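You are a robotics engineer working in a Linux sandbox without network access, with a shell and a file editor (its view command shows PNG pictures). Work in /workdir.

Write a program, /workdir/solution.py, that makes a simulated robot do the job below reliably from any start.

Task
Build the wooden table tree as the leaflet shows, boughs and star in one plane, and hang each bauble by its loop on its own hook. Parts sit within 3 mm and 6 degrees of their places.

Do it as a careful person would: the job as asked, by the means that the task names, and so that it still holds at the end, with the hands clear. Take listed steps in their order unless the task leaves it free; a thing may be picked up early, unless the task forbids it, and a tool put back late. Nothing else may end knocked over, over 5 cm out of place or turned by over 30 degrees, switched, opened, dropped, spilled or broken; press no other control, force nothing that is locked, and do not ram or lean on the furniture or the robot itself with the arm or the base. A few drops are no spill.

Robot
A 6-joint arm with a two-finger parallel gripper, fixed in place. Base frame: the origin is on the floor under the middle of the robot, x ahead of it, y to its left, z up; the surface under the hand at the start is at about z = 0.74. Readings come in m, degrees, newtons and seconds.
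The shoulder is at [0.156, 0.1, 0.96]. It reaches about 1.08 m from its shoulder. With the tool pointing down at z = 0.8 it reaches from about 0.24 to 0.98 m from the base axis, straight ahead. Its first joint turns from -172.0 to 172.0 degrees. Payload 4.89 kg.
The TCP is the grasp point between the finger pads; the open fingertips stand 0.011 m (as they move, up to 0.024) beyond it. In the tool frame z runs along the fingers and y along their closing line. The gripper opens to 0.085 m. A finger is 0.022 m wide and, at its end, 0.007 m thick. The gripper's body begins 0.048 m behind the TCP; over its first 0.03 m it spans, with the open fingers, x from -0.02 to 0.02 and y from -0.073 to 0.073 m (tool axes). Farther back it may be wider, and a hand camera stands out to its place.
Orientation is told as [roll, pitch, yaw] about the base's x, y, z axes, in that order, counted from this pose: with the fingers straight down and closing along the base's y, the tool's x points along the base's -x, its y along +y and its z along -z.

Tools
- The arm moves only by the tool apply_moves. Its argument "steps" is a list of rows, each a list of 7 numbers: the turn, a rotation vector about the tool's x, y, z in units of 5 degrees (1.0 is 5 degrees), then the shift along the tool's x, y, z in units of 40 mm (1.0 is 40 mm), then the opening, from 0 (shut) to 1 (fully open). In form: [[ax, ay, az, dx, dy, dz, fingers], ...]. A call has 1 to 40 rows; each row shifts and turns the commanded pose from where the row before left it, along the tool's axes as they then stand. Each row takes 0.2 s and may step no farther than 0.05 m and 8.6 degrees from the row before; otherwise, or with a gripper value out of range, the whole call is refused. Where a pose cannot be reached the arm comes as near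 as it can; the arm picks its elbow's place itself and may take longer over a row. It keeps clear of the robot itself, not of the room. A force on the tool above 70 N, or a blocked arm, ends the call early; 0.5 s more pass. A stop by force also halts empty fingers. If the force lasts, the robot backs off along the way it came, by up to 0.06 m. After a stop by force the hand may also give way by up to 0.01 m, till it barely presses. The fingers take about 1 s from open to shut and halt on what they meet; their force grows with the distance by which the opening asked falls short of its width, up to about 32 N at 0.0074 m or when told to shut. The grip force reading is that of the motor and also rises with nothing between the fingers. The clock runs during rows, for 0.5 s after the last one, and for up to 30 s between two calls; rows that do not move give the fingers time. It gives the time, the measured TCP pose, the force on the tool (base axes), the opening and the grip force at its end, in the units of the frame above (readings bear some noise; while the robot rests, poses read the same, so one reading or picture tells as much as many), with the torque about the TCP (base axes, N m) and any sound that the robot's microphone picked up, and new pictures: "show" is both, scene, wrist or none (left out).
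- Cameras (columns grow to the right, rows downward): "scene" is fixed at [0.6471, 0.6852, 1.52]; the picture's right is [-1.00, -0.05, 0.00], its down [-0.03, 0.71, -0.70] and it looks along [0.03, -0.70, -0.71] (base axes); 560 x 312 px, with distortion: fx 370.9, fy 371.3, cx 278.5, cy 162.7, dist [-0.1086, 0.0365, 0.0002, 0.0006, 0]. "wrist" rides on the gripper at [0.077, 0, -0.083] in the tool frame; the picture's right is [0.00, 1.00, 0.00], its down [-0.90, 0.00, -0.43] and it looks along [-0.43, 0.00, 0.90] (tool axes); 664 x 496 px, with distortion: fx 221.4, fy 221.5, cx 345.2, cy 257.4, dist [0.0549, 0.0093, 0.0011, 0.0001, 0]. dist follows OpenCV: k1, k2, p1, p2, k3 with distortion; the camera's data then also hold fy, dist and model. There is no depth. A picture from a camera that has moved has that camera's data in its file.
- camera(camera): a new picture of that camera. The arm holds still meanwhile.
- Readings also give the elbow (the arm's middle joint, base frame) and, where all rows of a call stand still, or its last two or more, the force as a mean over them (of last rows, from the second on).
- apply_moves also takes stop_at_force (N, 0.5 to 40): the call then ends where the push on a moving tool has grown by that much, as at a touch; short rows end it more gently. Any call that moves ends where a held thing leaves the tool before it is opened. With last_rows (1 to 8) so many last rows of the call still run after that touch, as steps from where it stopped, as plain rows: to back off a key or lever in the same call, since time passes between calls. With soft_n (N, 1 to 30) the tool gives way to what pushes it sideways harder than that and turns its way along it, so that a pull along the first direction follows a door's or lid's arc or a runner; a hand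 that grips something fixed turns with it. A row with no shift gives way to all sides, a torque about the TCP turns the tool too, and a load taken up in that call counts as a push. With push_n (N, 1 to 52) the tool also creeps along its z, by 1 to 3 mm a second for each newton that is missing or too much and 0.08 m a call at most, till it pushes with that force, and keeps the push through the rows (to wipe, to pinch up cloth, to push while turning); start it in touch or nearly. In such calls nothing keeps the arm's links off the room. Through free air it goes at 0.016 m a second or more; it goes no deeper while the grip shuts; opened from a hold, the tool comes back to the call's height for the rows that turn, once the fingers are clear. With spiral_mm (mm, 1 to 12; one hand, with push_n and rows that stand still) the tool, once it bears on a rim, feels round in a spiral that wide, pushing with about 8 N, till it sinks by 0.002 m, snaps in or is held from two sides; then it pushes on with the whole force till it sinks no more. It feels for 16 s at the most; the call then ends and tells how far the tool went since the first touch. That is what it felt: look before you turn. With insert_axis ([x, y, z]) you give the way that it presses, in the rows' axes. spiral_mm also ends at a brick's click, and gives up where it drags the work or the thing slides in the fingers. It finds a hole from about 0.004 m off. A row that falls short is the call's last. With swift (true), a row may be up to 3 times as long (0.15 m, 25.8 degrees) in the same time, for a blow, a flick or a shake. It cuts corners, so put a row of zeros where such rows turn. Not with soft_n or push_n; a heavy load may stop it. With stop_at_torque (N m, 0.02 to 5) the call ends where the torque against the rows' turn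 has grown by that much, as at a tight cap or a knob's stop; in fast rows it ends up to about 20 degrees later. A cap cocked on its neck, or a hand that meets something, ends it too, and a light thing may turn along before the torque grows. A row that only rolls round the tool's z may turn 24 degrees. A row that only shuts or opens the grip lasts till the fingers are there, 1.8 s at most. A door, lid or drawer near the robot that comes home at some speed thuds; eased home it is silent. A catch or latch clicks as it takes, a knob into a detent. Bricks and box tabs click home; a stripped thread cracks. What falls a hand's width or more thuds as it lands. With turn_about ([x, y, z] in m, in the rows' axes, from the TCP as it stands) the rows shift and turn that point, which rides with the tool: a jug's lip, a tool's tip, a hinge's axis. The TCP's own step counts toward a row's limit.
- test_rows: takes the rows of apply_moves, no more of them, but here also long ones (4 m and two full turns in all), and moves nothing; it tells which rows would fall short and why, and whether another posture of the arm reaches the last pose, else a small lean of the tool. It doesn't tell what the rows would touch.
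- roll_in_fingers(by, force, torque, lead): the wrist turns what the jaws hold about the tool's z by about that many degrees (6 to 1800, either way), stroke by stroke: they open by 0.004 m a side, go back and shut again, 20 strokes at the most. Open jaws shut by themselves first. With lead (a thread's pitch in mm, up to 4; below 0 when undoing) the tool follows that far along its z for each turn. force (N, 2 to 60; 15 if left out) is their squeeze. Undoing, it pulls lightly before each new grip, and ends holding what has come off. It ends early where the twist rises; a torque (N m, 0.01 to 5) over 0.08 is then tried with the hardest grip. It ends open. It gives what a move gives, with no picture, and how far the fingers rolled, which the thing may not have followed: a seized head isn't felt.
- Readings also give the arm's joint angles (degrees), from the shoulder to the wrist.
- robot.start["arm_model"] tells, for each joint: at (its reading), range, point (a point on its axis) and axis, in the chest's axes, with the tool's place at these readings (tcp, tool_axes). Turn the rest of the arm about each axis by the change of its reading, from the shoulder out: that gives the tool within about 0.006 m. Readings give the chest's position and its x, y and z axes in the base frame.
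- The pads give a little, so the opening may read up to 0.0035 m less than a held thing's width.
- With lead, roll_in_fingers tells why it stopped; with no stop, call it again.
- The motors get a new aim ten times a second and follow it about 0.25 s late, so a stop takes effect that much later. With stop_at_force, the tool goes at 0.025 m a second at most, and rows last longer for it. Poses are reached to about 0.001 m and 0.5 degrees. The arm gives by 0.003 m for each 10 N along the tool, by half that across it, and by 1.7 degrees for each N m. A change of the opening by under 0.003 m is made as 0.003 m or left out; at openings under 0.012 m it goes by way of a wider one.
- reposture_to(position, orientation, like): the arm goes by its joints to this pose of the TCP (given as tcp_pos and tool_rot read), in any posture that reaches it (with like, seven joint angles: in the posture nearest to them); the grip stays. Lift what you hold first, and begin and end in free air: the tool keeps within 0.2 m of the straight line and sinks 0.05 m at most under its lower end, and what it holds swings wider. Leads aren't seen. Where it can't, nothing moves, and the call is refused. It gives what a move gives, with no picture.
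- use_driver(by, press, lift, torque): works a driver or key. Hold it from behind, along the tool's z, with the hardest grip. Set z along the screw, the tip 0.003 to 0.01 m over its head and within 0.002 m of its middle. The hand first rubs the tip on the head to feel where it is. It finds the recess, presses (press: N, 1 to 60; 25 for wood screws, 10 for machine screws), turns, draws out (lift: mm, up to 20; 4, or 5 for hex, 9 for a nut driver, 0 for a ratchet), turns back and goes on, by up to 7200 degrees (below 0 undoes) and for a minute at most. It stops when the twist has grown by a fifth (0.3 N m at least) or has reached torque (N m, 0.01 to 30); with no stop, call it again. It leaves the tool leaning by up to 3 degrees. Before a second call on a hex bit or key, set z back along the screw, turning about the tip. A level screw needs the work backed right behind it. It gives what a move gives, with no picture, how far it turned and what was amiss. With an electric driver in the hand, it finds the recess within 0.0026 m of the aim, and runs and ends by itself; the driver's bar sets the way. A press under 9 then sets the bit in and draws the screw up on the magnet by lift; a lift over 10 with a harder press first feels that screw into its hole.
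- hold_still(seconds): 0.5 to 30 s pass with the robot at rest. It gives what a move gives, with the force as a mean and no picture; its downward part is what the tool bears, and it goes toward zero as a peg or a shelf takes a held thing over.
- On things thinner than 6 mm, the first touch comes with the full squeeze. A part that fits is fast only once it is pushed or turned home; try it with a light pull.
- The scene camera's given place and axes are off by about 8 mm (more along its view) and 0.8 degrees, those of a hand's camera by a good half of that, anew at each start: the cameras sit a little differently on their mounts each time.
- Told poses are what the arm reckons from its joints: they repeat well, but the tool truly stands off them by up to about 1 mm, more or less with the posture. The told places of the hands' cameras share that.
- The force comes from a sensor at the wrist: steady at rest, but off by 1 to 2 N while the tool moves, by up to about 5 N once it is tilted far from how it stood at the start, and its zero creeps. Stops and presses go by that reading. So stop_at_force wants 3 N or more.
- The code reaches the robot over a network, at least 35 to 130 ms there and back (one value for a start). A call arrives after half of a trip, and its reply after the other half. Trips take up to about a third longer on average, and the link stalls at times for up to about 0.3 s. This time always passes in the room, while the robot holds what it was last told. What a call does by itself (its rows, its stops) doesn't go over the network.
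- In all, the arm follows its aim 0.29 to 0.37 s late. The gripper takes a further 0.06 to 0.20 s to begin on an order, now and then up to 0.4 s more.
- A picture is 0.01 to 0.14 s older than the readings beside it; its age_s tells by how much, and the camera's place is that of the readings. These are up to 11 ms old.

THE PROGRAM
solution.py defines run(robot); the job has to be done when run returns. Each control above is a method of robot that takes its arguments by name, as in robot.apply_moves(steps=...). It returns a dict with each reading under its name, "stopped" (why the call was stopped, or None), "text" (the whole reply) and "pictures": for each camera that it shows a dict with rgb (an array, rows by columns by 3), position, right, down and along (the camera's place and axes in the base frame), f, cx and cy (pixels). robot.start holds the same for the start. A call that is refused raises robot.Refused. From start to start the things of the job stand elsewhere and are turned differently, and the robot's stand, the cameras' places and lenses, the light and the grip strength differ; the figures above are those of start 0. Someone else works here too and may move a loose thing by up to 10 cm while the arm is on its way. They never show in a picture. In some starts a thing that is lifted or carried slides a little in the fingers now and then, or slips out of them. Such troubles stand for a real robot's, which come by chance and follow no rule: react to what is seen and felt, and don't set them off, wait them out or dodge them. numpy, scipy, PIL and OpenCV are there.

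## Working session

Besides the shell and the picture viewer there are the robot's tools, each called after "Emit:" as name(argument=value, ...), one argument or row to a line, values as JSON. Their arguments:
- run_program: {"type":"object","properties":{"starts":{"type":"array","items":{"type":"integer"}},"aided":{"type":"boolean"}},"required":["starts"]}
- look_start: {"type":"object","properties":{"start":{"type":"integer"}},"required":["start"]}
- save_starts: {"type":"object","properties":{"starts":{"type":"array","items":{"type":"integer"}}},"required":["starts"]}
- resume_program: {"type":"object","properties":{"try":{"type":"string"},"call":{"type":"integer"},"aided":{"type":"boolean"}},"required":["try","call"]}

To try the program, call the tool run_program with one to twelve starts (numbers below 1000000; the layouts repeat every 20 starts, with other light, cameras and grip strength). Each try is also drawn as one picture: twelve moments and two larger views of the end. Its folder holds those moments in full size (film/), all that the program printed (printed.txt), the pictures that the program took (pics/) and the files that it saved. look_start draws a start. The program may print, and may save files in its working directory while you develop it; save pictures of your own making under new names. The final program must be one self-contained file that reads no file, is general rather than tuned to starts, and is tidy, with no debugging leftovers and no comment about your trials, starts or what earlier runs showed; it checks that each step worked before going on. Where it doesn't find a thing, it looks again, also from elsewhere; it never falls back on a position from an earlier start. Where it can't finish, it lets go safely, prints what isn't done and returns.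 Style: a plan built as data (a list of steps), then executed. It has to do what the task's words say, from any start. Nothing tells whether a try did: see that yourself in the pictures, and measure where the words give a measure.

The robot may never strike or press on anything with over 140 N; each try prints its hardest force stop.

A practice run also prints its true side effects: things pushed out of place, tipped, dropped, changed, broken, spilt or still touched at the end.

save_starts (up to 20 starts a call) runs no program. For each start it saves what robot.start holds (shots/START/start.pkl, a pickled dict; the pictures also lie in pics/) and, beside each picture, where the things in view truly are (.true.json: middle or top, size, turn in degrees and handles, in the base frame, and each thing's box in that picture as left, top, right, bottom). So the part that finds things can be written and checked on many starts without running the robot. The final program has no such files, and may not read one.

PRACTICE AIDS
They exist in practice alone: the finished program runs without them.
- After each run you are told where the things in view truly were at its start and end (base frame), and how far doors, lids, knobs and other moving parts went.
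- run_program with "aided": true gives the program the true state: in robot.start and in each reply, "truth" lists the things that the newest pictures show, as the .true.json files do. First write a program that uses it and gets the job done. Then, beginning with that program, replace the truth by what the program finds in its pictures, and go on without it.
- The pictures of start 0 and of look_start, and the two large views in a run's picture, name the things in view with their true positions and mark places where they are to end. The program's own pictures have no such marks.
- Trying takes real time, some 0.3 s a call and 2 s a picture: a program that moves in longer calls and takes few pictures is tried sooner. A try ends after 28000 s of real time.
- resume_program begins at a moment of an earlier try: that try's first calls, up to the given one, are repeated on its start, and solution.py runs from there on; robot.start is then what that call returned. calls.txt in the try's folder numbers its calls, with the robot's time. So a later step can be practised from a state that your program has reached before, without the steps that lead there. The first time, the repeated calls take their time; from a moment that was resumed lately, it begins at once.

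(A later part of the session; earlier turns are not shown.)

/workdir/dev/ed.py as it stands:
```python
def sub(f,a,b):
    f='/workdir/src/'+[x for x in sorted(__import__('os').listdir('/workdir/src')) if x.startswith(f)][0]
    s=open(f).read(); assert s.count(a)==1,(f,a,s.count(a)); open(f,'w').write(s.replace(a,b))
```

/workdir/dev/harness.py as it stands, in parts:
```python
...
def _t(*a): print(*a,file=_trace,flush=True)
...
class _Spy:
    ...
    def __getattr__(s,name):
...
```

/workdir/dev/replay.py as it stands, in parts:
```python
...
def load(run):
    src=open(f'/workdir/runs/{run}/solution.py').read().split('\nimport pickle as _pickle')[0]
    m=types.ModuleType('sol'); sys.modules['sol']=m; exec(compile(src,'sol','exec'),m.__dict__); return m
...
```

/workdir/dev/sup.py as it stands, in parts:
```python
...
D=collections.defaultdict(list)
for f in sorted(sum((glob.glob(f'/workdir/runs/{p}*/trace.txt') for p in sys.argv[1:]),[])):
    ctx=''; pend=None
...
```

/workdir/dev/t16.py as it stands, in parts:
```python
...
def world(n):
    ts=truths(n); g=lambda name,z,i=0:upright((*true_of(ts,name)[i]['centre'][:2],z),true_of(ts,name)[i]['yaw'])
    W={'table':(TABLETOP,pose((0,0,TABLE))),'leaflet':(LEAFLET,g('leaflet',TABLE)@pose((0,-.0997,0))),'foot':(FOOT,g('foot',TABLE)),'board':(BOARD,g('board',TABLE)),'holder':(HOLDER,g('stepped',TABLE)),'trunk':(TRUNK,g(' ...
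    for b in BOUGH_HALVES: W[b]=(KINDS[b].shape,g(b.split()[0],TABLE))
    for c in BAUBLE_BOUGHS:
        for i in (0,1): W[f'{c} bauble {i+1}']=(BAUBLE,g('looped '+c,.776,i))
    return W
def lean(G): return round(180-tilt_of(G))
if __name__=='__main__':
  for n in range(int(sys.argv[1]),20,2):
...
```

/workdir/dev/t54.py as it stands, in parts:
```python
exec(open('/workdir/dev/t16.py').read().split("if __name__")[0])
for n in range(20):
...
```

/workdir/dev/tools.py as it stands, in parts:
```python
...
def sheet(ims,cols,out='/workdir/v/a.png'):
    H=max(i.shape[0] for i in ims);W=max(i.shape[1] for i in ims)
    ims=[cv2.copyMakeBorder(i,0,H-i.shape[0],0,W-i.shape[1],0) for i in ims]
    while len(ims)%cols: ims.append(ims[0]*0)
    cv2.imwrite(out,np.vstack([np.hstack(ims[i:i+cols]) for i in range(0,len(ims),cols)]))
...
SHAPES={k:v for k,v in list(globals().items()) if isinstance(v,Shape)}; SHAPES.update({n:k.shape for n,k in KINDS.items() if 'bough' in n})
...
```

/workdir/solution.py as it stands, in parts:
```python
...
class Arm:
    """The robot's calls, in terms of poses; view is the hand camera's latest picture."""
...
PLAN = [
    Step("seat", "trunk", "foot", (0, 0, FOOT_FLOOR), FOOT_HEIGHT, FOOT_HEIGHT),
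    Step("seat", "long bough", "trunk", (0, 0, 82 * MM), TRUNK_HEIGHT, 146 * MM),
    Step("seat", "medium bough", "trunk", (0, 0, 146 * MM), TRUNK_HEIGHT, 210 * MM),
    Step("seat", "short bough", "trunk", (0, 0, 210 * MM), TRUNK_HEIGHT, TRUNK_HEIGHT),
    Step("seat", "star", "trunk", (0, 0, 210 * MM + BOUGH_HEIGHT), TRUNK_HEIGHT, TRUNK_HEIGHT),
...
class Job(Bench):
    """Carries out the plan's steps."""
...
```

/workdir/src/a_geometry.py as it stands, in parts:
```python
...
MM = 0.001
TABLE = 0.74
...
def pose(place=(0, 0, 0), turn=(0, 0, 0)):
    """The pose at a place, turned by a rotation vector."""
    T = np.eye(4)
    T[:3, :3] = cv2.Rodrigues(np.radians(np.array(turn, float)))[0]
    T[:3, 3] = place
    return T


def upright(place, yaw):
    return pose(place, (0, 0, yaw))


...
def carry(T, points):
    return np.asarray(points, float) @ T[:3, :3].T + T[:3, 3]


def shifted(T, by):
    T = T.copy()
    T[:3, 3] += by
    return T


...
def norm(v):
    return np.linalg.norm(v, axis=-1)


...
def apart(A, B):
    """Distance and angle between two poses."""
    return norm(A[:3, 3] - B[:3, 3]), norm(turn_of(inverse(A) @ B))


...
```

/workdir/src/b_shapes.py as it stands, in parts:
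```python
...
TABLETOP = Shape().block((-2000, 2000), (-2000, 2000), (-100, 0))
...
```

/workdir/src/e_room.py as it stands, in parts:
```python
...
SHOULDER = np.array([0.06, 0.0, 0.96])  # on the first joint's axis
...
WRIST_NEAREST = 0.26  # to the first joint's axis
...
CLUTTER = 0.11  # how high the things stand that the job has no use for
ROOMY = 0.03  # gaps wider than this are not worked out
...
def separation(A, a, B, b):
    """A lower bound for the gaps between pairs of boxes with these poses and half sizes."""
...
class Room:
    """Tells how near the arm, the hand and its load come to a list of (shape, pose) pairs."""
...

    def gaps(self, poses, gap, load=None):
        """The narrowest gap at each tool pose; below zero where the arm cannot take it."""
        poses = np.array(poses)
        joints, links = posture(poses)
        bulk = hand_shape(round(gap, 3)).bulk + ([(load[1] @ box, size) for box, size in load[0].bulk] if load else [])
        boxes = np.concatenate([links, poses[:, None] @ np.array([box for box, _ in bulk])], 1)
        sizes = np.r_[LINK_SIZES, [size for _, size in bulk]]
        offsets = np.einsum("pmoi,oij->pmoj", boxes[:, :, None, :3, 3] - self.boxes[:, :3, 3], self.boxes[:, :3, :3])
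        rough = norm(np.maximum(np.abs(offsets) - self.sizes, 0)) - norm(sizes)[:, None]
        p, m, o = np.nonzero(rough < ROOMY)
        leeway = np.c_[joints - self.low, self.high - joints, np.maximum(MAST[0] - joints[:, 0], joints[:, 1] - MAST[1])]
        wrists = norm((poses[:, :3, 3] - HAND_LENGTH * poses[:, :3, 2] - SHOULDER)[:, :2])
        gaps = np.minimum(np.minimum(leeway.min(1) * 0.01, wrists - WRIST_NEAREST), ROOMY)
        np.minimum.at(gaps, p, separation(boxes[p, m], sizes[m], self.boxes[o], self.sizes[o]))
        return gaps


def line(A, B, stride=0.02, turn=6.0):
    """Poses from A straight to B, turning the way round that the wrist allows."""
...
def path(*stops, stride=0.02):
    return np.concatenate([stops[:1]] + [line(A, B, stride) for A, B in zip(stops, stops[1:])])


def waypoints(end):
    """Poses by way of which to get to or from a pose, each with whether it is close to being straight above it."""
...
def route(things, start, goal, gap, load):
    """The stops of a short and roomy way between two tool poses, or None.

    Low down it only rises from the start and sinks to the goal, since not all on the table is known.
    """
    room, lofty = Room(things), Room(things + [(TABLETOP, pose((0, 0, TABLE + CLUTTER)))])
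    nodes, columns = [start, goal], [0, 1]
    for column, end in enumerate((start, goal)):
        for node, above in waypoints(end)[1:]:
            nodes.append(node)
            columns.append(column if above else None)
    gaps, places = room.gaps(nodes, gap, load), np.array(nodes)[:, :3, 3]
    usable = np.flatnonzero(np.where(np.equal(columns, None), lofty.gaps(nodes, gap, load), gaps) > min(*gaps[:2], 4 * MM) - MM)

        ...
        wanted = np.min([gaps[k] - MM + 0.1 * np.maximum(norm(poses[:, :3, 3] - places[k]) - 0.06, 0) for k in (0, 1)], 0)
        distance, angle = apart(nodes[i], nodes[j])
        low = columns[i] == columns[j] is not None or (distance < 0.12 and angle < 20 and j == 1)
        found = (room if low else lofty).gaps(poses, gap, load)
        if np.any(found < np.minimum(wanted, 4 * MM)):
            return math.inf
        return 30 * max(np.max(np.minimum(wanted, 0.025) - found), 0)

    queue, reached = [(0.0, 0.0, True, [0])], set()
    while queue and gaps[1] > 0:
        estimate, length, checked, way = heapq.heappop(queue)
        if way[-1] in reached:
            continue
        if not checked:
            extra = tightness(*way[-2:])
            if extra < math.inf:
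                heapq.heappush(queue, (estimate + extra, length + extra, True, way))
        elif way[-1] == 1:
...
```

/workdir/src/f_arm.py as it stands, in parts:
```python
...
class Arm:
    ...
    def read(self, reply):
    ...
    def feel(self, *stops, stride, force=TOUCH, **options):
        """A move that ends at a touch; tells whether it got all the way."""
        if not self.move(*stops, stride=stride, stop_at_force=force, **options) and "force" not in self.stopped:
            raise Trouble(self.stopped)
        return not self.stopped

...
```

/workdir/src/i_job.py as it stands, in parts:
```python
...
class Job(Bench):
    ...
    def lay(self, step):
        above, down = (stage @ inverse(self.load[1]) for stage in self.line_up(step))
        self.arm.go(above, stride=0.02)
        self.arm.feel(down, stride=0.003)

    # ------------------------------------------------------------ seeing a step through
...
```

Emit:
resume_program(
  try="028_start101",
  call=56,
  aided=true,
)

```text
start 101: the program ran to its end; ended at 220 s after 5 calls; force stops 0; side effects: none; picture: runs/030_start101/film.png
truly, at the start (base frame, m): round tree foot middle [0.526, 0.037, 0.758], turned -34.0 degrees; stepped tree trunk middle [0.888, 0.033, 0.878], turned -116.0 degrees; tree star middle [0.475, -0.221, 0.802], turned -138.0 degrees; long fir bough middle [0.888, 0.288, 0.757], turned -69.0 degrees; looped red bauble middle [0.378, -0.07, 0.785], turned -138.0 degrees; looped red bauble middle [0.333, -0.11, 0.785], turned -138.0 degrees; medium fir bough middle [0.807, 0.21, 0.757], turned -48.0 degrees; looped silver bauble middle [0.415, -0.111, 0.785], turned -138.0 degrees; looped silver bauble middle [0.371, -0.152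, 0.785], turned -138.0 degrees; short fir bough middle [0.694, 0.175, 0.757], turned -84.0 degrees; looped blue bauble middle [0.453, -0.153, 0.785], turned -138.0 degrees; looped blue bauble middle [0.409, -0.193, 0.785], turned -138.0 degrees; dimpled bauble board middle [0.413, -0.153, 0.753], turned -138.0 degrees; tree leaflet middle [0.759, -0.269, 0.873], turned -144.0 degrees
truly, at the end (base frame, m): round tree foot middle [0.526, 0.037, 0.758], turned -34.0 degrees; stepped tree trunk middle [0.526, 0.037, 0.879], turned -124.0 degrees; tree star middle [0.475, -0.221, 0.802], turned -138.0 degrees; long fir bough middle [0.888, 0.285, 0.757], turned 171.0 degrees; looped red bauble middle [0.378, -0.07, 0.785], turned -138.0 degrees; looped red bauble middle [0.333, -0.11, 0.785], turned -138.0 degrees; medium fir bough middle [0.807, 0.21, 0.757], turned -48.0 degrees; looped silver bauble middle [0.415, -0.111, 0.785], turned -138.0 degrees; looped silver bauble middle [0.371, -0.152, 0.785], turned -138.0 degrees; short fir bough middle [0.694, 0.175, 0.757], turned -84.0 degrees; looped blue bauble middle [0.453, -0.153, 0.785], turned -138.0 degrees; looped blue bauble middle [0.409, -0.193, 0.785], turned -138.0 degrees; capless gold bauble middle [1.001, 0.359, 0.782], turned -135.0 degrees; stemmed pine cone middle [1.04, 0.32, 0.778], turned -135.0 degrees; trunk holder block middle [0.888, 0.033, 0.755], turned -116.0 degrees; capless gold bauble middle [0.957, 0.403, 0.782], turned -135.0 degrees
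roll 32.00583883711898
edge at -0.2599964608231975 [-0.5, -0.1, 1.1] [0.15, 0.09, -0.12] stopped in row 11: the force on the tool changed by as much as was asked; the commanded pose now lies on the row's line, as far along as the tool got
[([0.89, 0.298, 0.761], 171.0, 31)]
[([0.889, 0.296, 0.761], 171.0, 26)] [-0.8, 0.0, -0.3]
[([0.888, 0.285, 0.757], 171.0, 0)]
```

```bash
cd /workdir && sed -i 's/ROLL=32/ROLL=22/' dev/x9.py && cat src/*.py dev/x9.py > solution.py
```

```text
(no output)
```

Emit:
resume_program(
  try="028_start101",
  call=56,
  aided=true,
)

```text
start 101: the program ran to its end; ended at 219 s after 5 calls; force stops 0; side effects: none; picture: runs/031_start101/film.png
truly, at the start (base frame, m): round tree foot middle [0.526, 0.037, 0.758], turned -34.0 degrees; stepped tree trunk middle [0.888, 0.033, 0.878], turned -116.0 degrees; tree star middle [0.475, -0.221, 0.802], turned -138.0 degrees; long fir bough middle [0.888, 0.288, 0.757], turned -69.0 degrees; looped red bauble middle [0.378, -0.07, 0.785], turned -138.0 degrees; looped red bauble middle [0.333, -0.11, 0.785], turned -138.0 degrees; medium fir bough middle [0.807, 0.21, 0.757], turned -48.0 degrees; looped silver bauble middle [0.415, -0.111, 0.785], turned -138.0 degrees; looped silver bauble middle [0.371, -0.152, 0.785], turned -138.0 degrees; short fir bough middle [0.694, 0.175, 0.757], turned -84.0 degrees; looped blue bauble middle [0.453, -0.153, 0.785], turned -138.0 degrees; looped blue bauble middle [0.409, -0.193, 0.785], turned -138.0 degrees; dimpled bauble board middle [0.413, -0.153, 0.753], turned -138.0 degrees; tree leaflet middle [0.759, -0.269, 0.873], turned -144.0 degrees
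truly, at the end (base frame, m): round tree foot middle [0.526, 0.037, 0.758], turned -34.0 degrees; stepped tree trunk middle [0.526, 0.037, 0.879], turned -124.0 degrees; tree star middle [0.475, -0.221, 0.802], turned -138.0 degrees; long fir bough middle [0.888, 0.285, 0.757], turned 171.0 degrees; looped red bauble middle [0.378, -0.07, 0.785], turned -138.0 degrees; looped red bauble middle [0.333, -0.11, 0.785], turned -138.0 degrees; medium fir bough middle [0.803, 0.204, 0.757], turned -57.0 degrees; looped silver bauble middle [0.415, -0.111, 0.785], turned -138.0 degrees; looped silver bauble middle [0.371, -0.152, 0.785], turned -138.0 degrees; short fir bough middle [0.694, 0.175, 0.757], turned -84.0 degrees; looped blue bauble middle [0.453, -0.153, 0.785], turned -138.0 degrees; looped blue bauble middle [0.409, -0.193, 0.785], turned -138.0 degrees; trunk holder block middle [0.888, 0.033, 0.755], turned -116.0 degrees; capless gold bauble middle [1.001, 0.359, 0.782], turned -135.0 degrees; stemmed pine cone middle [1.04, 0.32, 0.778], turned -135.0 degrees; capless gold bauble middle [0.957, 0.403, 0.782], turned -135.0 degrees
roll 32.00583883711898
edge at 3.4895700554574693 [-0.8, -0.2, -0.2] [0.09, -0.06, -0.12] stopped in row 8: the force on the tool changed by as much as was asked; the commanded pose now lies on the row's line, as far along as the tool got
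[([0.889, 0.296, 0.764], 171.0, 22)]
[([0.89, 0.298, 0.761], 171.0, 33)] [0.1, 2.5, 5.1]
[([0.888, 0.285, 0.757], 171.0, 0)]
```

```bash
cd /workdir && cp src/e_room.py /tmp/e_room_old.py && python3 - <<'E'
exec(open('dev/ed.py').read())
sub('i_','''        self.arm.feel(down, stride=0.003)
''','''        if self.arm.feel(shifted(down, 3 * MM * Z), stride=0.003):
            self.arm.feel(shifted(down, -8 * MM * Z), stride=0.001)
''')
sub('e_','''    def gaps(self, poses, gap, load=None):
        """The narrowest gap at each tool pose; below zero where the arm cannot take it."""
        poses = np.array(poses)
''','''    def gaps(self, poses, gap, load=None):
        """The narrowest gap at each tool pose; below zero where the arm cannot take it."""
        return self.all_gaps(poses, gap, load).min(1)

    def all_gaps(self, poses, gap, load):
        """A row for each tool pose: the gap to each box of the things, and last what the joints have to spare."""
        poses = np.array(poses)
''')
sub('e_','''        gaps = np.minimum(np.minimum(leeway.min(1) * 0.01, wrists - WRIST_NEAREST), ROOMY)
        np.minimum.at(gaps, p, separation(boxes[p, m], sizes[m], self.boxes[o], self.sizes[o]))
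        return gaps
''','''        gaps = np.full((len(poses), len(self.boxes)), ROOMY)
        np.minimum.at(gaps, (p, o), separation(boxes[p, m], sizes[m], self.boxes[o], self.sizes[o]))
        return np.c_[gaps, np.minimum(leeway.min(1) * 0.01, wrists - WRIST_NEAREST)]
''')
s=open('src/e_room.py').read()
a=s.index('    room, lofty = Room(things)'); b=s.index('    queue, reached =')
s=s[:a]+'''    room = Room([(TABLETOP, pose((0, 0, TABLE + CLUTTER)))] + things)
    nodes, columns = [start, goal], [0, 1]
    for column, end in enumerate((start, goal)):
        for node, above in waypoints(end)[1:]:
            nodes.append(node)
            columns.append(column if above else None)
    gaps, places = room.all_gaps(nodes, gap, load), np.array(nodes)[:, :3, 3]
    gaps[np.not_equal(columns, None), 0] = ROOMY
    usable = np.flatnonzero(np.all(gaps > np.minimum(gaps[:2].min(0), 4 * MM) - MM, 1))

    def tightness(i, j):
        """The detour that it is worth to avoid this leg. It may be close to what its start or goal is close to."""
        poses = line(nodes[i], nodes[j])
        away = np.maximum(norm(poses[:, None, :3, 3] - places[:2]) - 0.06, 0)
        wanted = np.min(gaps[:2] - MM + 0.1 * away[..., None], 1)
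        distance, angle = apart(nodes[i], nodes[j])
        low = columns[i] == columns[j] is not None or (distance < 0.12 and angle < 20 and j == 1)
        found, wanted = room.all_gaps(poses, gap, load)[:, int(low):], wanted[:, int(low):]
        if np.any(found < np.minimum(wanted, 4 * MM)):
            return math.inf
        return 30 * max(np.max(np.minimum(wanted, 0.025) - found), 0)

'''+s[b:]
s=s.replace("while queue and gaps[1] > 0:","while queue and gaps[1].min() > 0:")
open('src/e_room.py','w').write(s)
E
cat > dev/t56.py <<'E'
exec(open('/workdir/dev/tools.py').read())
import time
G=dict(globals()); exec(open('/tmp/e_room_old.py').read(),G)
for f in sorted(p for pat in sys.argv[1:] for p in glob.glob(f'runs/{pat}*/routes.pkl')):
    Q=pickle.load(open(f,'rb')); st=collections.Counter(); tt=[0,0]; mins=[[],[]]; lens=[0,0]
    for q in Q:
        things=[(SHAPES[s],T) for s,T in q['things']]; load=q['load'] and (SHAPES[q['load'][0]],q['load'][1]); res=[]
        for k,r in enumerate((G['route'],route)):
            t=time.process_time(); s=r(things,q['start'],q['goal'],q['gap'],load); tt[k]+=time.process_time()-t; res.append(s)
            if s:
                P=path(q['start'],*s,stride=.005); g=Room(things).all_gaps(P,q['gap'],load)[:,:-1]
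                mins[k].append((round(1000*(g-np.minimum(np.minimum(g[0],g[-1]),.01)).min()+10),q['n'])); lens[k]+=len(P)*.005
        st[tuple(s is not None for s in res)]+=1
        if res[0] and not res[1]: print('  lost',q['n'])
    print(f[5:-11],dict(st),np.round(tt),np.round(lens,1),sorted(mins[0])[:5],sorted(mins[1])[:5],flush=True)
E
ls runs/*/routes.pkl | tr '\n' ' '; python3 dev/t56.py 028
```

```text
runs/017_start10/routes.pkl runs/017_start11/routes.pkl runs/017_start12/routes.pkl runs/017_start13/routes.pkl runs/017_start6/routes.pkl runs/017_start7/routes.pkl runs/017_start8/routes.pkl runs/017_start9/routes.pkl runs/028_start103/routes.pkl runs/028_start92/routes.pkl runs/028_start93/routes.pkl runs/028_start94/routes.pkl runs/028_start95/routes.pkl 028_start103 {(True, True): 301, (False, False): 1} [38. 36.] [60.2 60.5] [(-9, 137), (10, 93), (10, 120), (12, 12), (12, 30)] [(10, 93), (10, 120), (12, 12), (12, 30), (12, 265)]
028_start92 {(True, True): 64} [7. 8.] [14.5 14.8] [(7, 121), (8, 157), (8, 185), (10, 94), (10, 133)] [(7, 121), (8, 145), (8, 157), (8, 185), (9, 133)]
028_start93 {(True, True): 60} [42. 43.] [16.4 16.7] [(7, 76), (7, 116), (7, 140), (8, 153), (9, 158)] [(7, 116), (8, 153), (10, 71), (10, 76), (10, 90)]
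028_start94 {(True, True): 63} [9. 9.] [14.5 14.8] [(7, 134), (7, 170), (7, 182), (8, 158), (9, 71)] [(7, 134), (7, 170), (8, 76), (8, 158), (9, 71)]
028_start95 {(True, True): 67} [41. 40.] [16.5 16.7] [(7, 123), (7, 162), (7, 187), (8, 149), (9, 175)] [(7, 123), (7, 187), (8, 149), (9, 175), (10, 30)]
```

```bash
cd /workdir && for r in runs/015_start3 runs/022_start42 runs/023_start54 runs/028_start101; do echo $r; grep -B3 -A0 -E "^    #.*left the tool" $r/trace.txt | cut -c1-150; done; grep -c "SLID" runs/02[478]*/trace.txt | tr '\n' ' ' | sed 's/runs\///g; s/\/trace.txt//g'
```

```text
runs/015_start3
    #35 t=112.3 6r  [981.7 216.7 823.7] F[0.8, -1.4, -2.0] gap 0.0241  
== seat long bough after #35
  way long bough cost 0.00 n1 lean 30 grip [-28.51  -0.01  34.77] att [0. 0. 0.] 0.0s
    #36 t=114.8 24r {'show': 'wrist'} [880.9 139.4 970.9] F[-0.3, -0.8, -0.8] gap 0.0 stopped in row 9: the held thing left the tool; the commanded po
runs/022_start42
  fit23 medium bough v1 sup 0.89 moved [ 0.45 -0.4   0.4 ] [ 0.    0.   -0.04] -> [770.42 169.43 741.19] yaw 135.18 up [0. 0.]
  fit24 medium bough v3 sup 0.84 moved [ 0.48 -0.25  0.47] [ 0.    0.   -0.09] -> [770.3  169.35 741.26] yaw 135.13 up [0. 0.]
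    #53 t=165.8 2r  [749.1 189.8 770.1] F[-1.7, -0.5, -0.4] gap 0.0241   
    #54 t=167.8 6r  [748.9 189.8 820.3] F[-1.6, -0.6, -1.5] gap 0.0 stopped in row 6: the held thing left the tool; the commanded pose is now the meas
runs/023_start54
  fit13 long bough v1 sup 0.85 moved [-0.17  0.01 -0.11] [0.   0.   0.04] -> [841.94 130.78 739.65] yaw 145.97 up [0. 0.]
  fit14 long bough v3 sup 0.83 moved [-0.06  0.03 -0.13] [0.   0.   0.01] -> [841.84 130.82 739.63] yaw 145.94 up [0. 0.]
    #35 t=127.0 2r  [804.5 155.4 769. ] F[0.1, 0.5, -0.3] gap 0.024   
    #36 t=129.2 6r  [804.5 155.6 819.6] F[0.2, 0.3, -0.7] gap 0.0 stopped in row 6: the held thing left the tool; the commanded pose is now the measur
runs/028_start101
    #38 t=136.0 6r  [870.5 330.3 820.4] F[-0.8, 1.6, -1.9] gap 0.024   
== seat long bough after #38
  way seat long bough cost 0.01 lean 30 grip [45.93 -0.   29.55] att [  0.   0. 180.] 0.0s
    #39 t=138.1 16r {'show': 'wrist'} [776.1 281.  936.8] F[-0.7, 0.6, -0.9] gap 0.0 stopped in row 6: the held thing left the tool; the commanded pos
--
    #121 t=490.6 6r  [892.5 312.6 832.5] F[0.6, -0.2, -1.4] gap 0.034   
== lay long bough after #121
  way lay long bough cost 2.57 lean 90 grip [-0.43 30.1  17.  ] att [  3.48  47.38 165.24] 0.6s
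    #122 t=492.9 19r {'show': 'wrist'} [883.3 264.6 959.7] F[0.3, 0.5, -1.0] gap 0.0 stopped in row 5: the held thing left the tool; the commanded pos
024_start57:3 024_start59:1 024_start63:0 024_start64:0 024_start65:0 024_start73:0 024_start75:4 024_start78:0 027_start80:0 027_start81:0 027_start82:0 027_start83:0 027_start84:0 027_start85:2 027_start86:1 027_start87:0 027_start88:1 027_start89:0 027_start90:0 027_start91:0 028_start100:0 028_start101:0 028_start102:0 028_start103:1 028_start92:0 028_start93:2 028_start94:1 028_start95:3 028_start96:0 028_start97:6 028_start98:4 028_start99:0 
```

```bash
cd /workdir && cat > dev/inject2.py <<'E'

# --- dev only: let boughs go in mid-move to practise recoveries; the plan ends with the boughs
del PLAN[4:]
_inj={'armed':None,'done':set(),'rng':None}
_co=Job.close_on
def _coq(self,name,*a):
    r=_co(self,name,*a)
    if _inj['rng'] is None: _inj['rng']=np.random.default_rng(int(abs(SPY.start['tcp_pos'][0])*1e4)+int(SPY.start['pictures']['wrist']['rgb'].sum())%1000)
    if r and name not in _inj['done'] and 'bough' in name:
        _inj['done'].add(name); _inj['armed']=(name,1,int(_inj['rng'].integers(1,6)))
    return r
Job.close_on=_coq
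def _apply(self,**kw):
    call=_Spy.__getattr__(self,'apply_moves')
    if not _inj['armed']: return call(**kw)
    name,k,row=_inj['armed']
    if k: _inj['armed']=(name,k-1,row); return call(**kw)
    _inj['armed']=None
    rows=[r[:6]+[.4 if i>=row else 0] for i,r in enumerate(kw['steps'][:row+4])]
    r=call(steps=rows); _t(f"@@ DROP {name} row {row} at {r['tcp_pos']}")
    call(steps=[[0]*6+[.4]]*3); r=call(steps=[[0]*6+[0]]*3)
    now=[(t['centre'],t['yaw'],t.get('tilt')) for t in call(steps=[[0]*7],show='both').get('truth',[]) if name.split()[0] in t['name']]
    _t('@@ now',now); print('(dropped',name,now[:1],')')
    return dict(r,stopped='the held thing left the tool' if r['finger_gap']<.002 else None)
_Spy.apply_moves=_apply
Job.fallen_since=lambda self,steps:[]
E
cat >> dev/harness.py <<'E'
_ji=Job.__init__
def _jinit(self,robot): _ji(self,robot); globals()['JOB']=self
Job.__init__=_jinit
_mv=Arm.move
def _mvq(self,*stops,**k):
    if stops and 'stop_at_force' not in k:
        P=path(self.pose,*stops,stride=.005); things=list(JOB.things.items()); names=[n for n,(s,_) in things for _ in s.bulk]+['joints']
        g=Room([t for _,t in things]).all_gaps(P,self.opening_now,JOB.load); lim=np.minimum(g[0]-1.5*MM,MM); lim[-1]=-.02
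        bad=np.flatnonzero((g<lim).any(0))
        if len(bad): _t(f"~~ tight #{SPY.n+1}",sorted({(names[b],round(g[0,b]*1000),round(g[:,b].min()*1000)) for b in bad})[:4],len(P))
    return _mv(self,*stops,**k)
Arm.move=_mvq
E
cat src/*.py dev/harness.py dev/inject2.py > solution.py
```

```text
(no output)
```

Emit:
run_program(
  starts=[104,105,106,107,108,109],
  aided=true,
)

```text
start 104: the program ran to its end; ended at 693 s after 203 calls; force stops 0; side effects: none; picture: runs/032_start104/film.png
truly, at the start (base frame, m): round tree foot middle [0.578, -0.181, 0.758], turned -24.0 degrees; stepped tree trunk middle [0.857, -0.097, 0.878], turned -136.0 degrees; tree star middle [0.509, -0.408, 0.802], turned -130.0 degrees; long fir bough middle [0.783, 0.116, 0.757], turned 138.0 degrees; looped red bauble middle [0.392, -0.272, 0.785], turned -130.0 degrees; looped red bauble middle [0.354, -0.318, 0.785], turned -130.0 degrees; medium fir bough middle [0.705, 0.085, 0.757], turned -63.0 degrees; looped silver bauble middle [0.435, -0.308, 0.785], turned -130.0 degrees; looped silver bauble middle [0.397, -0.354, 0.785], turned -130.0 degrees; short fir bough middle [0.664, -0.001, 0.757], turned -40.0 degrees; looped blue bauble middle [0.478, -0.343, 0.785], turned -130.0 degrees; looped blue bauble middle [0.44, -0.39, 0.785], turned -130.0 degrees; dimpled bauble board middle [0.438, -0.349, 0.753], turned -130.0 degrees; tree leaflet middle [0.761, -0.397, 0.873], turned -135.0 degrees
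truly, at the end (base frame, m): round tree foot middle [0.578, -0.181, 0.758], turned -24.0 degrees; stepped tree trunk middle [0.578, -0.181, 0.879], turned -115.0 degrees; tree star middle [0.509, -0.408, 0.802], turned -130.0 degrees; long fir bough middle [0.578, -0.181, 0.845], turned 155.0 degrees; looped red bauble middle [0.392, -0.272, 0.785], turned -130.0 degrees; looped red bauble middle [0.354, -0.318, 0.785], turned -130.0 degrees; medium fir bough middle [0.578, -0.181, 0.909], turned 155.0 degrees; looped silver bauble middle [0.435, -0.308, 0.785], turned -130.0 degrees; looped silver bauble middle [0.397, -0.354, 0.785], turned -130.0 degrees; short fir bough middle [0.578, -0.181, 0.973], turned -25.0 degrees; looped blue bauble middle [0.478, -0.343, 0.785], turned -130.0 degrees; looped blue bauble middle [0.44, -0.39, 0.785], turned -130.0 degrees; tree leaflet middle [0.761, -0.397, 0.873], turned -135.0 degrees; dimpled bauble board middle [0.438, -0.349, 0.753], turned -130.0 degrees
(dropped long bough [([0.768, 0.106, 0.752], 129.0, 90)] )
Setback: the held thing left the tool.
Setback: stopped in row 5: the held thing left the tool; the commanded pose is now the measured one.
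(dropped medium bough [([0.67, 0.058, 0.752], -13.0, 90)] )
Setback: the held thing left the tool.
(dropped short bough [([0.627, -0.075, 0.757], -30.0, 0)] )
Setback: the held thing left the tool.
The tree is built and its baubles hang.

start 105: the program ran to its end; ended at 448 s after 143 calls; force stops 0; side effects: none; picture: runs/032_start105/film.png
truly, at the start (base frame, m): round tree foot middle [0.33, -0.472, 0.758], turned 138.0 degrees; stepped tree trunk middle [0.524, -0.571, 0.878], turned -151.0 degrees; tree star middle [0.132, -0.665, 0.802], turned -173.0 degrees; long fir bough middle [0.723, -0.547, 0.757], turned -113.0 degrees; looped red bauble middle [0.14, -0.486, 0.785], turned -173.0 degrees; looped red bauble middle [0.08, -0.493, 0.785], turned -173.0 degrees; medium fir bough middle [0.63, -0.469, 0.757], turned -90.0 degrees; looped silver bauble middle [0.147, -0.542, 0.785], turned -173.0 degrees; looped silver bauble middle [0.087, -0.549, 0.785], turned -173.0 degrees; short fir bough middle [0.533, -0.404, 0.757], turned 72.0 degrees; looped blue bauble middle [0.153, -0.597, 0.785], turned -173.0 degrees; looped blue bauble middle [0.094, -0.605, 0.785], turned -173.0 degrees
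truly, at the end (base frame, m): round tree foot middle [0.33, -0.472, 0.758], turned 138.0 degrees; stepped tree trunk middle [0.33, -0.472, 0.879], turned -132.0 degrees; tree star middle [0.132, -0.665, 0.802], turned -173.0 degrees; long fir bough middle [0.329, -0.472, 0.845], turned -42.0 degrees; looped red bauble middle [0.14, -0.486, 0.785], turned -173.0 degrees; looped red bauble middle [0.08, -0.493, 0.785], turned -173.0 degrees; medium fir bough middle [0.33, -0.472, 0.909], turned -42.0 degrees; short fir bough middle [0.33, -0.472, 0.973], turned 138.0 degrees; looped blue bauble middle [0.153, -0.597, 0.785], turned -173.0 degrees; looped blue bauble middle [0.094, -0.605, 0.785], turned -173.0 degrees; dimpled bauble board middle [0.12, -0.574, 0.753], turned -173.0 degrees; trunk holder block middle [0.524, -0.571, 0.755], turned -151.0 degrees
(dropped long bough [([0.677, -0.522, 0.757], -115.0, 0)] )
Setback: the held thing left the tool.
(dropped medium bough [([0.526, -0.458, 0.79], -79.0, 2)] )
Setback: the held thing left the tool.
(dropped short bough [([0.511, -0.397, 0.757], 73.0, 0)] )
Setback: the held thing left the tool.
The tree is built and its baubles hang.

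start 106: the program ran to its end; ended at 560 s after 194 calls; force stops 0; side effects: wr gold2 was pushed out of place; picture: runs/032_start106/film.png
truly, at the start (base frame, m): round tree foot middle [0.629, -0.082, 0.758], turned -87.0 degrees; stepped tree trunk middle [0.852, 0.022, 0.878], turned -142.0 degrees; tree star middle [0.487, -0.27, 0.802], turned -144.0 degrees; long fir bough middle [0.843, 0.248, 0.757], turned -41.0 degrees; looped red bauble middle [0.408, -0.109, 0.785], turned -144.0 degrees; looped red bauble middle [0.359, -0.144, 0.785], turned -144.0 degrees; medium fir bough middle [0.752, 0.176, 0.757], turned 124.0 degrees; looped silver bauble middle [0.441, -0.155, 0.785], turned -144.0 degrees; looped silver bauble middle [0.392, -0.19, 0.785], turned -144.0 degrees; short fir bough middle [0.692, 0.15, 0.757], turned -44.0 degrees; looped blue bauble middle [0.474, -0.2, 0.785], turned -144.0 degrees; looped blue bauble middle [0.425, -0.235, 0.785], turned -144.0 degrees; dimpled bauble board middle [0.434, -0.196, 0.753], turned -144.0 degrees; tree leaflet middle [0.781, -0.294, 0.873], turned -135.0 degrees; trunk holder block middle [0.852, 0.022, 0.755], turned -142.0 degrees
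truly, at the end (base frame, m): round tree foot middle [0.627, -0.082, 0.758], turned -87.0 degrees; stepped tree trunk middle [0.627, -0.082, 0.879], turned -177.0 degrees; tree star middle [0.487, -0.27, 0.802], turned -144.0 degrees; long fir bough middle [0.941, 0.269, 0.757], turned -48.0 degrees; medium fir bough middle [0.752, 0.176, 0.757], turned 124.0 degrees; looped blue bauble middle [0.474, -0.2, 0.785], turned -144.0 degrees; looped blue bauble middle [0.425, -0.235, 0.785], turned -144.0 degrees; capless gold bauble middle [0.978, 0.33, 0.782], turned 124.0 degrees; capless gold bauble middle [0.934, 0.373, 0.782], turned -139.0 degrees; stemmed pine cone middle [1.017, 0.29, 0.778], turned -135.0 degrees; capless gold bauble middle [0.889, 0.417, 0.782], turned -135.0 degrees; trimming board middle [1.0, 0.358, 0.754], turned -135.0 degrees; capless red bauble middle [1.029, 0.381, 0.782], turned -135.0 degrees; capless red bauble middle [0.985, 0.424, 0.782], turned -134.0 degrees; stemmed pine cone middle [1.068, 0.341, 0.778], turned -135.0 degrees; velvet bow middle [1.078, 0.281, 0.77], turned -135.0 degrees
(dropped long bough [([0.819, 0.229, 0.752], -43.0, 90)] )
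Setback: the held thing left the tool.
Setback: stopped in row 5: the held thing left the tool; the commanded pose is now the measured one.
Setback: the long bough would not be picked up.
Setback: the long bough would not be picked up.
Setback: the long bough would not be picked up.
Setback: the long bough would not be picked up.
Setback: the long bough would not be picked up.
Setback: the long bough would not be picked up.
Not done: long bough, medium bough, short bough

start 107: the program ran to its end; ended at 550 s after 170 calls; force stops 0; side effects: none; picture: runs/032_start107/film.png
truly, at the start (base frame, m): round tree foot middle [0.554, -0.084, 0.758], turned -19.0 degrees; stepped tree trunk middle [0.833, -0.005, 0.878], turned -152.0 degrees; tree star middle [0.475, -0.348, 0.802], turned -131.0 degrees; long fir bough middle [0.832, 0.208, 0.757], turned 111.0 degrees; looped red bauble middle [0.361, -0.209, 0.785], turned -131.0 degrees; looped red bauble middle [0.321, -0.254, 0.785], turned -131.0 degrees; medium fir bough middle [0.714, 0.158, 0.757], turned -32.0 degrees; looped silver bauble middle [0.403, -0.246, 0.785], turned -131.0 degrees; looped silver bauble middle [0.364, -0.291, 0.785], turned -131.0 degrees; short fir bough middle [0.654, 0.04, 0.757], turned -36.0 degrees; looped blue bauble middle [0.445, -0.282, 0.785], turned -131.0 degrees; looped blue bauble middle [0.406, -0.328, 0.785], turned -131.0 degrees; trunk holder block middle [0.833, -0.005, 0.755], turned -152.0 degrees; capless gold bauble middle [0.886, 0.332, 0.782], turned -135.0 degrees
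truly, at the end (base frame, m): round tree foot middle [0.554, -0.084, 0.758], turned -19.0 degrees; stepped tree trunk middle [0.554, -0.084, 0.879], turned -109.0 degrees; tree star middle [0.475, -0.348, 0.802], turned -131.0 degrees; long fir bough middle [0.554, -0.084, 0.845], turned 72.0 degrees; looped red bauble middle [0.361, -0.209, 0.785], turned -131.0 degrees; looped red bauble middle [0.321, -0.254, 0.785], turned -131.0 degrees; medium fir bough middle [0.554, -0.084, 0.909], turned 71.0 degrees; looped silver bauble middle [0.403, -0.246, 0.785], turned -131.0 degrees; looped silver bauble middle [0.364, -0.291, 0.785], turned -131.0 degrees; short fir bough middle [0.554, -0.084, 0.973], turned 71.0 degrees; looped blue bauble middle [0.445, -0.282, 0.785], turned -131.0 degrees; looped blue bauble middle [0.406, -0.328, 0.785], turned -131.0 degrees; tree leaflet middle [0.73, -0.345, 0.873], turned -137.0 degrees; dimpled bauble board middle [0.405, -0.287, 0.753], turned -131.0 degrees
(dropped long bough [([0.788, 0.199, 0.757], 111.0, 0)] )
Setback: the held thing left the tool.
Setback: the long bough is not where it was.
(dropped medium bough [([0.589, 0.141, 0.757], -27.0, 0)] )
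Setback: the held thing left the tool.
(dropped short bough [([0.703, 0.098, 0.752], -41.0, 90)] )
Setback: the held thing left the tool.
The tree is built and its baubles hang.

start 108: the program ran to its end; ended at 907 s after 245 calls; force stops 0; side effects: none; picture: runs/032_start108/film.png
truly, at the start (base frame, m): round tree foot middle [0.647, -0.014, 0.758], turned -138.0 degrees; stepped tree trunk middle [0.945, -0.034, 0.878], turned -142.0 degrees; tree star middle [0.488, -0.224, 0.802], turned -145.0 degrees; long fir bough middle [0.859, 0.256, 0.757], turned -52.0 degrees; looped red bauble middle [0.411, -0.062, 0.785], turned -145.0 degrees; looped red bauble middle [0.362, -0.097, 0.785], turned -145.0 degrees; medium fir bough middle [0.83, 0.171, 0.757], turned -55.0 degrees; looped silver bauble middle [0.443, -0.108, 0.785], turned -145.0 degrees; looped silver bauble middle [0.394, -0.142, 0.785], turned -145.0 degrees; short fir bough middle [0.692, 0.141, 0.757], turned -58.0 degrees; looped blue bauble middle [0.475, -0.154, 0.785], turned -145.0 degrees; looped blue bauble middle [0.426, -0.188, 0.785], turned -145.0 degrees; tree leaflet middle [0.746, -0.241, 0.873], turned -128.0 degrees; dimpled bauble board middle [0.435, -0.149, 0.753], turned -145.0 degrees
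truly, at the end (base frame, m): round tree foot middle [0.647, -0.014, 0.758], turned -138.0 degrees; stepped tree trunk middle [0.647, -0.014, 0.879], turned -49.0 degrees; tree star middle [0.488, -0.224, 0.802], turned -145.0 degrees; long fir bough middle [0.647, -0.014, 0.845], turned -139.0 degrees; looped red bauble middle [0.411, -0.062, 0.785], turned -145.0 degrees; looped red bauble middle [0.362, -0.097, 0.785], turned -145.0 degrees; medium fir bough middle [0.648, -0.014, 0.909], turned -139.0 degrees; looped silver bauble middle [0.443, -0.108, 0.785], turned -145.0 degrees; looped silver bauble middle [0.394, -0.142, 0.785], turned -145.0 degrees; short fir bough middle [0.648, -0.014, 0.973], turned 41.0 degrees; looped blue bauble middle [0.475, -0.154, 0.785], turned -145.0 degrees; looped blue bauble middle [0.426, -0.188, 0.785], turned -145.0 degrees; tree leaflet middle [0.746, -0.241, 0.873], turned -128.0 degrees; dimpled bauble board middle [0.435, -0.149, 0.753], turned -145.0 degrees
(dropped long bough [([0.813, 0.246, 0.752], -23.0, 90)] )
Setback: the held thing left the tool.
Setback: stopped in row 5: the held thing left the tool; the commanded pose is now the measured one.
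(dropped medium bough [([0.765, 0.119, 0.752], -47.0, 90)] )
Setback: the held thing left the tool.
Setback: the medium bough is not where it was.
(dropped short bough [([0.663, 0.166, 0.757], -58.0, 0)] )
Setback: the held thing left the tool.
The tree is built and its baubles hang.

start 109: the program ran to its end; ended at 492 s after 169 calls; force stops 0; side effects: none; picture: runs/032_start109/film.png
truly, at the start (base frame, m): round tree foot middle [0.633, -0.118, 0.758], turned -68.0 degrees; stepped tree trunk middle [0.822, -0.04, 0.878], turned -130.0 degrees; tree star middle [0.54, -0.307, 0.802], turned -137.0 degrees; long fir bough middle [0.893, 0.156, 0.757], turned -38.0 degrees; looped red bauble middle [0.44, -0.158, 0.785], turned -137.0 degrees; looped red bauble middle [0.396, -0.199, 0.785], turned -137.0 degrees; medium fir bough middle [0.813, 0.114, 0.757], turned -29.0 degrees; looped silver bauble middle [0.478, -0.199, 0.785], turned -137.0 degrees; looped silver bauble middle [0.435, -0.24, 0.785], turned -137.0 degrees; short fir bough middle [0.581, 0.084, 0.757], turned 29.0 degrees; looped blue bauble middle [0.517, -0.239, 0.785], turned -137.0 degrees; looped blue bauble middle [0.473, -0.281, 0.785], turned -137.0 degrees; dimpled bauble board middle [0.476, -0.24, 0.753], turned -137.0 degrees; trunk holder block middle [0.822, -0.04, 0.755], turned -130.0 degrees; tree leaflet middle [0.796, -0.29, 0.873], turned -135.0 degrees
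truly, at the end (base frame, m): round tree foot middle [0.633, -0.117, 0.758], turned -68.0 degrees; stepped tree trunk middle [0.633, -0.117, 0.879], turned -68.0 degrees; long fir bough middle [0.633, -0.117, 0.845], turned 22.0 degrees; looped red bauble middle [0.44, -0.158, 0.785], turned -137.0 degrees; looped red bauble middle [0.396, -0.199, 0.785], turned -137.0 degrees; medium fir bough middle [0.633, -0.117, 0.909], turned 22.0 degrees; looped silver bauble middle [0.478, -0.199, 0.785], turned -137.0 degrees; looped silver bauble middle [0.435, -0.24, 0.785], turned -137.0 degrees; short fir bough middle [0.633, -0.117, 0.973], turned 22.0 degrees; looped blue bauble middle [0.517, -0.239, 0.785], turned -137.0 degrees; looped blue bauble middle [0.473, -0.281, 0.785], turned -137.0 degrees; tree leaflet middle [0.796, -0.29, 0.873], turned -135.0 degrees; dimpled bauble board middle [0.476, -0.24, 0.753], turned -137.0 degrees; trunk holder block middle [0.822, -0.041, 0.755], turned -130.0 degrees
(dropped long bough [([0.866, 0.149, 0.757], -21.0, 0)] )
Setback: the held thing left the tool.
Setback: stopped in row 6: the held thing left the tool; the commanded pose is now the measured one.
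(dropped medium bough [([0.81, 0.114, 0.757], -29.0, 0)] )
(dropped short bough [([0.607, 0.041, 0.757], 31.0, 0)] )
Setback: the held thing left the tool.
The tree is built and its baubles hang.
```

```bash
cd /workdir && grep -H "~~" runs/032*/trace.txt | cut -c10-170; for s in 104 106 108 109; do echo == $s; grep -B7 -E "^    #.*left the tool" runs/032_start$s/trace.txt | grep -E "^    #|way|==" | cut -c1-130| tail -6; done
```

```text
== 104
    #51 t=177.4 26r {'show': 'wrist'} [802.4 133.4 831. ] F[0.1, -0.1, 0.3] gap 0.0543   
    #52 t=179.0 4r {'show': 'wrist'} [768.9 105.  831. ] F[-0.2, -0.4, 0.0] gap 0.0543   
    #53 t=183.0 15r {'stop_at_force': 3.5, 'show': 'wrist'} [766.9 105.1 780.8] F[0.3, -0.6, 0.5] gap 0.0543   
    #54 t=185.2 2r  [766.9 105.2 781. ] F[0.2, -0.5, 0.6] gap 0.034   
    #55 t=186.7 6r  [766.7 106.2 817. ] F[0.2, -0.5, -0.1] gap 0.0 stopped in row 5: the held thing left the tool; the commanded p
== 106
    #62 t=228.7 5r {'show': 'wrist'} [842.5 248.8 874.8] F[-0.6, -1.7, -2.1] gap 0.0338   
  way lay long bough cost 4.30 lean 90 grip [-0.71 30.42 17.55] att [29.07 16.52 57.61] 0.3s
    #63 t=240.6 40r  [887.4 287.9 960.2] F[0.1, -1.4, -0.7] gap 0.0338   
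    #64 t=243.4 10r {'show': 'wrist'} [887.3 289.7 876.7] F[0.0, -0.7, 0.2] gap 0.0338   
    #65 t=245.1 5r {'show': 'wrist'} [847.3 313.3 799.8] F[0.2, -1.0, 0.0] gap 0.0 stopped in row 5: the held thing left the tool;
== 108
    #72 t=265.0 2r  [821.9 313.7 781.7] F[-0.2, -0.2, 0.3] gap 0.0341   
    #73 t=267.1 6r  [821.5 313.8 831.6] F[-0.1, -0.3, -1.0] gap 0.0341   
== lay long bough after #73
  way lay long bough cost 5.18 lean 90 grip [-0.48 29.48 17.  ] att [28.15 18.89 65.87] 0.6s
    #74 t=275.2 31r {'show': 'wrist'} [876.4 336.4 880.2] F[1.7, -0.1, 0.0] gap 0.0341   
    #75 t=277.2 5r {'show': 'wrist'} [833.2 355.6 803.7] F[1.9, 0.1, -0.1] gap 0.0 stopped in row 5: the held thing left the tool;
== 109
    #97 t=282.2 29r {'show': 'wrist'} [809.9 168.6 819.3] F[-0.6, 0.7, -0.6] gap 0.0444   
    #98 t=283.9 4r {'show': 'wrist'} [787.9 130.6 818.8] F[-0.4, 1.0, -0.5] gap 0.0444   
    #99 t=287.9 15r {'stop_at_force': 3.5, 'show': 'wrist'} [787.6 128.2 769.7] F[-0.5, 1.3, -0.5] gap 0.0444   
    #100 t=290.1 2r  [787.6 128.2 769.8] F[-0.3, 1.1, -0.2] gap 0.024   
    #101 t=291.9 6r  [787.4 128.1 819.1] F[-0.2, 0.9, -0.8] gap 0.0 stopped in row 6: the held thing left the tool; the commanded 
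```

```bash
cd /workdir && cat > dev/t57.py <<'E'
exec(open('/workdir/dev/t16.py').read().split("if __name__")[0])
known=('foot','trunk','star','bough','looped','dimpled','tree leaflet')
seen=collections.defaultdict(dict)
for p in sorted(glob.glob('runs/0[012]*_start*/log.pkl')):
    n=int(p.split('start')[1].split('/')[0])
    if p[5:8] not in ('007','008','009'): continue
    for r in pickle.load(open(p,'rb')):
        for t in r.get('truth',[]):
            if not any(k in t['name'] for k in known): seen[n%20][t['name'],tuple(np.round(t['centre'],2))]=t
pickle.dump({n:list(v.values()) for n,v in seen.items()},open('/tmp/clutter.pkl','wb'))
print(collections.Counter((t['name'],tuple(np.round(t['size'],2))) for v in seen.values() for t in v.values()).most_common(14))
ims=[]
for n in range(20):
    W=world(n); im=np.full((240,240,3),255,np.uint8); c=W['foot'][1][:2,3]*.5+W['long bough'][1][:2,3]*.5
    px=lambda p:np.round(np.c_[120-(p[:,1]-c[1])*220,120-(p[:,0]-c[0])*220]).astype(np.int32)
    def box(T,s,col): cv2.polylines(im,[cv2.convexHull(px(carry(T,np.array(list(itertools.product((-1,1),repeat=3)))*s)))],True,col,1)
    for k,(s,T) in W.items():
        if k!='table':
            for B,h in s.bulk[:1 if k=='leaflet' else 9]: box(T@B,h,(0,0,0))
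    for t in seen[n].values(): box(upright(t['centre'],t['yaw']),np.array(t['size'])/2,(0,0,255))
    cv2.line(im,tuple(px(SHOULDER[None])[0]),tuple(px(W['foot'][1][None,:3,3])[0]),(255,150,0)); cv2.putText(im,str(n),(2,14),0,.5,(255,0,0)); ims.append(im)
sheet(ims,5)
E
python3 dev/t57.py
```

```text
[(('capless gold bauble', (np.float64(0.04), np.float64(0.04), np.float64(0.05))), 2), (('pen pot', (np.float64(0.08), np.float64(0.08), np.float64(0.1))), 1)]
```

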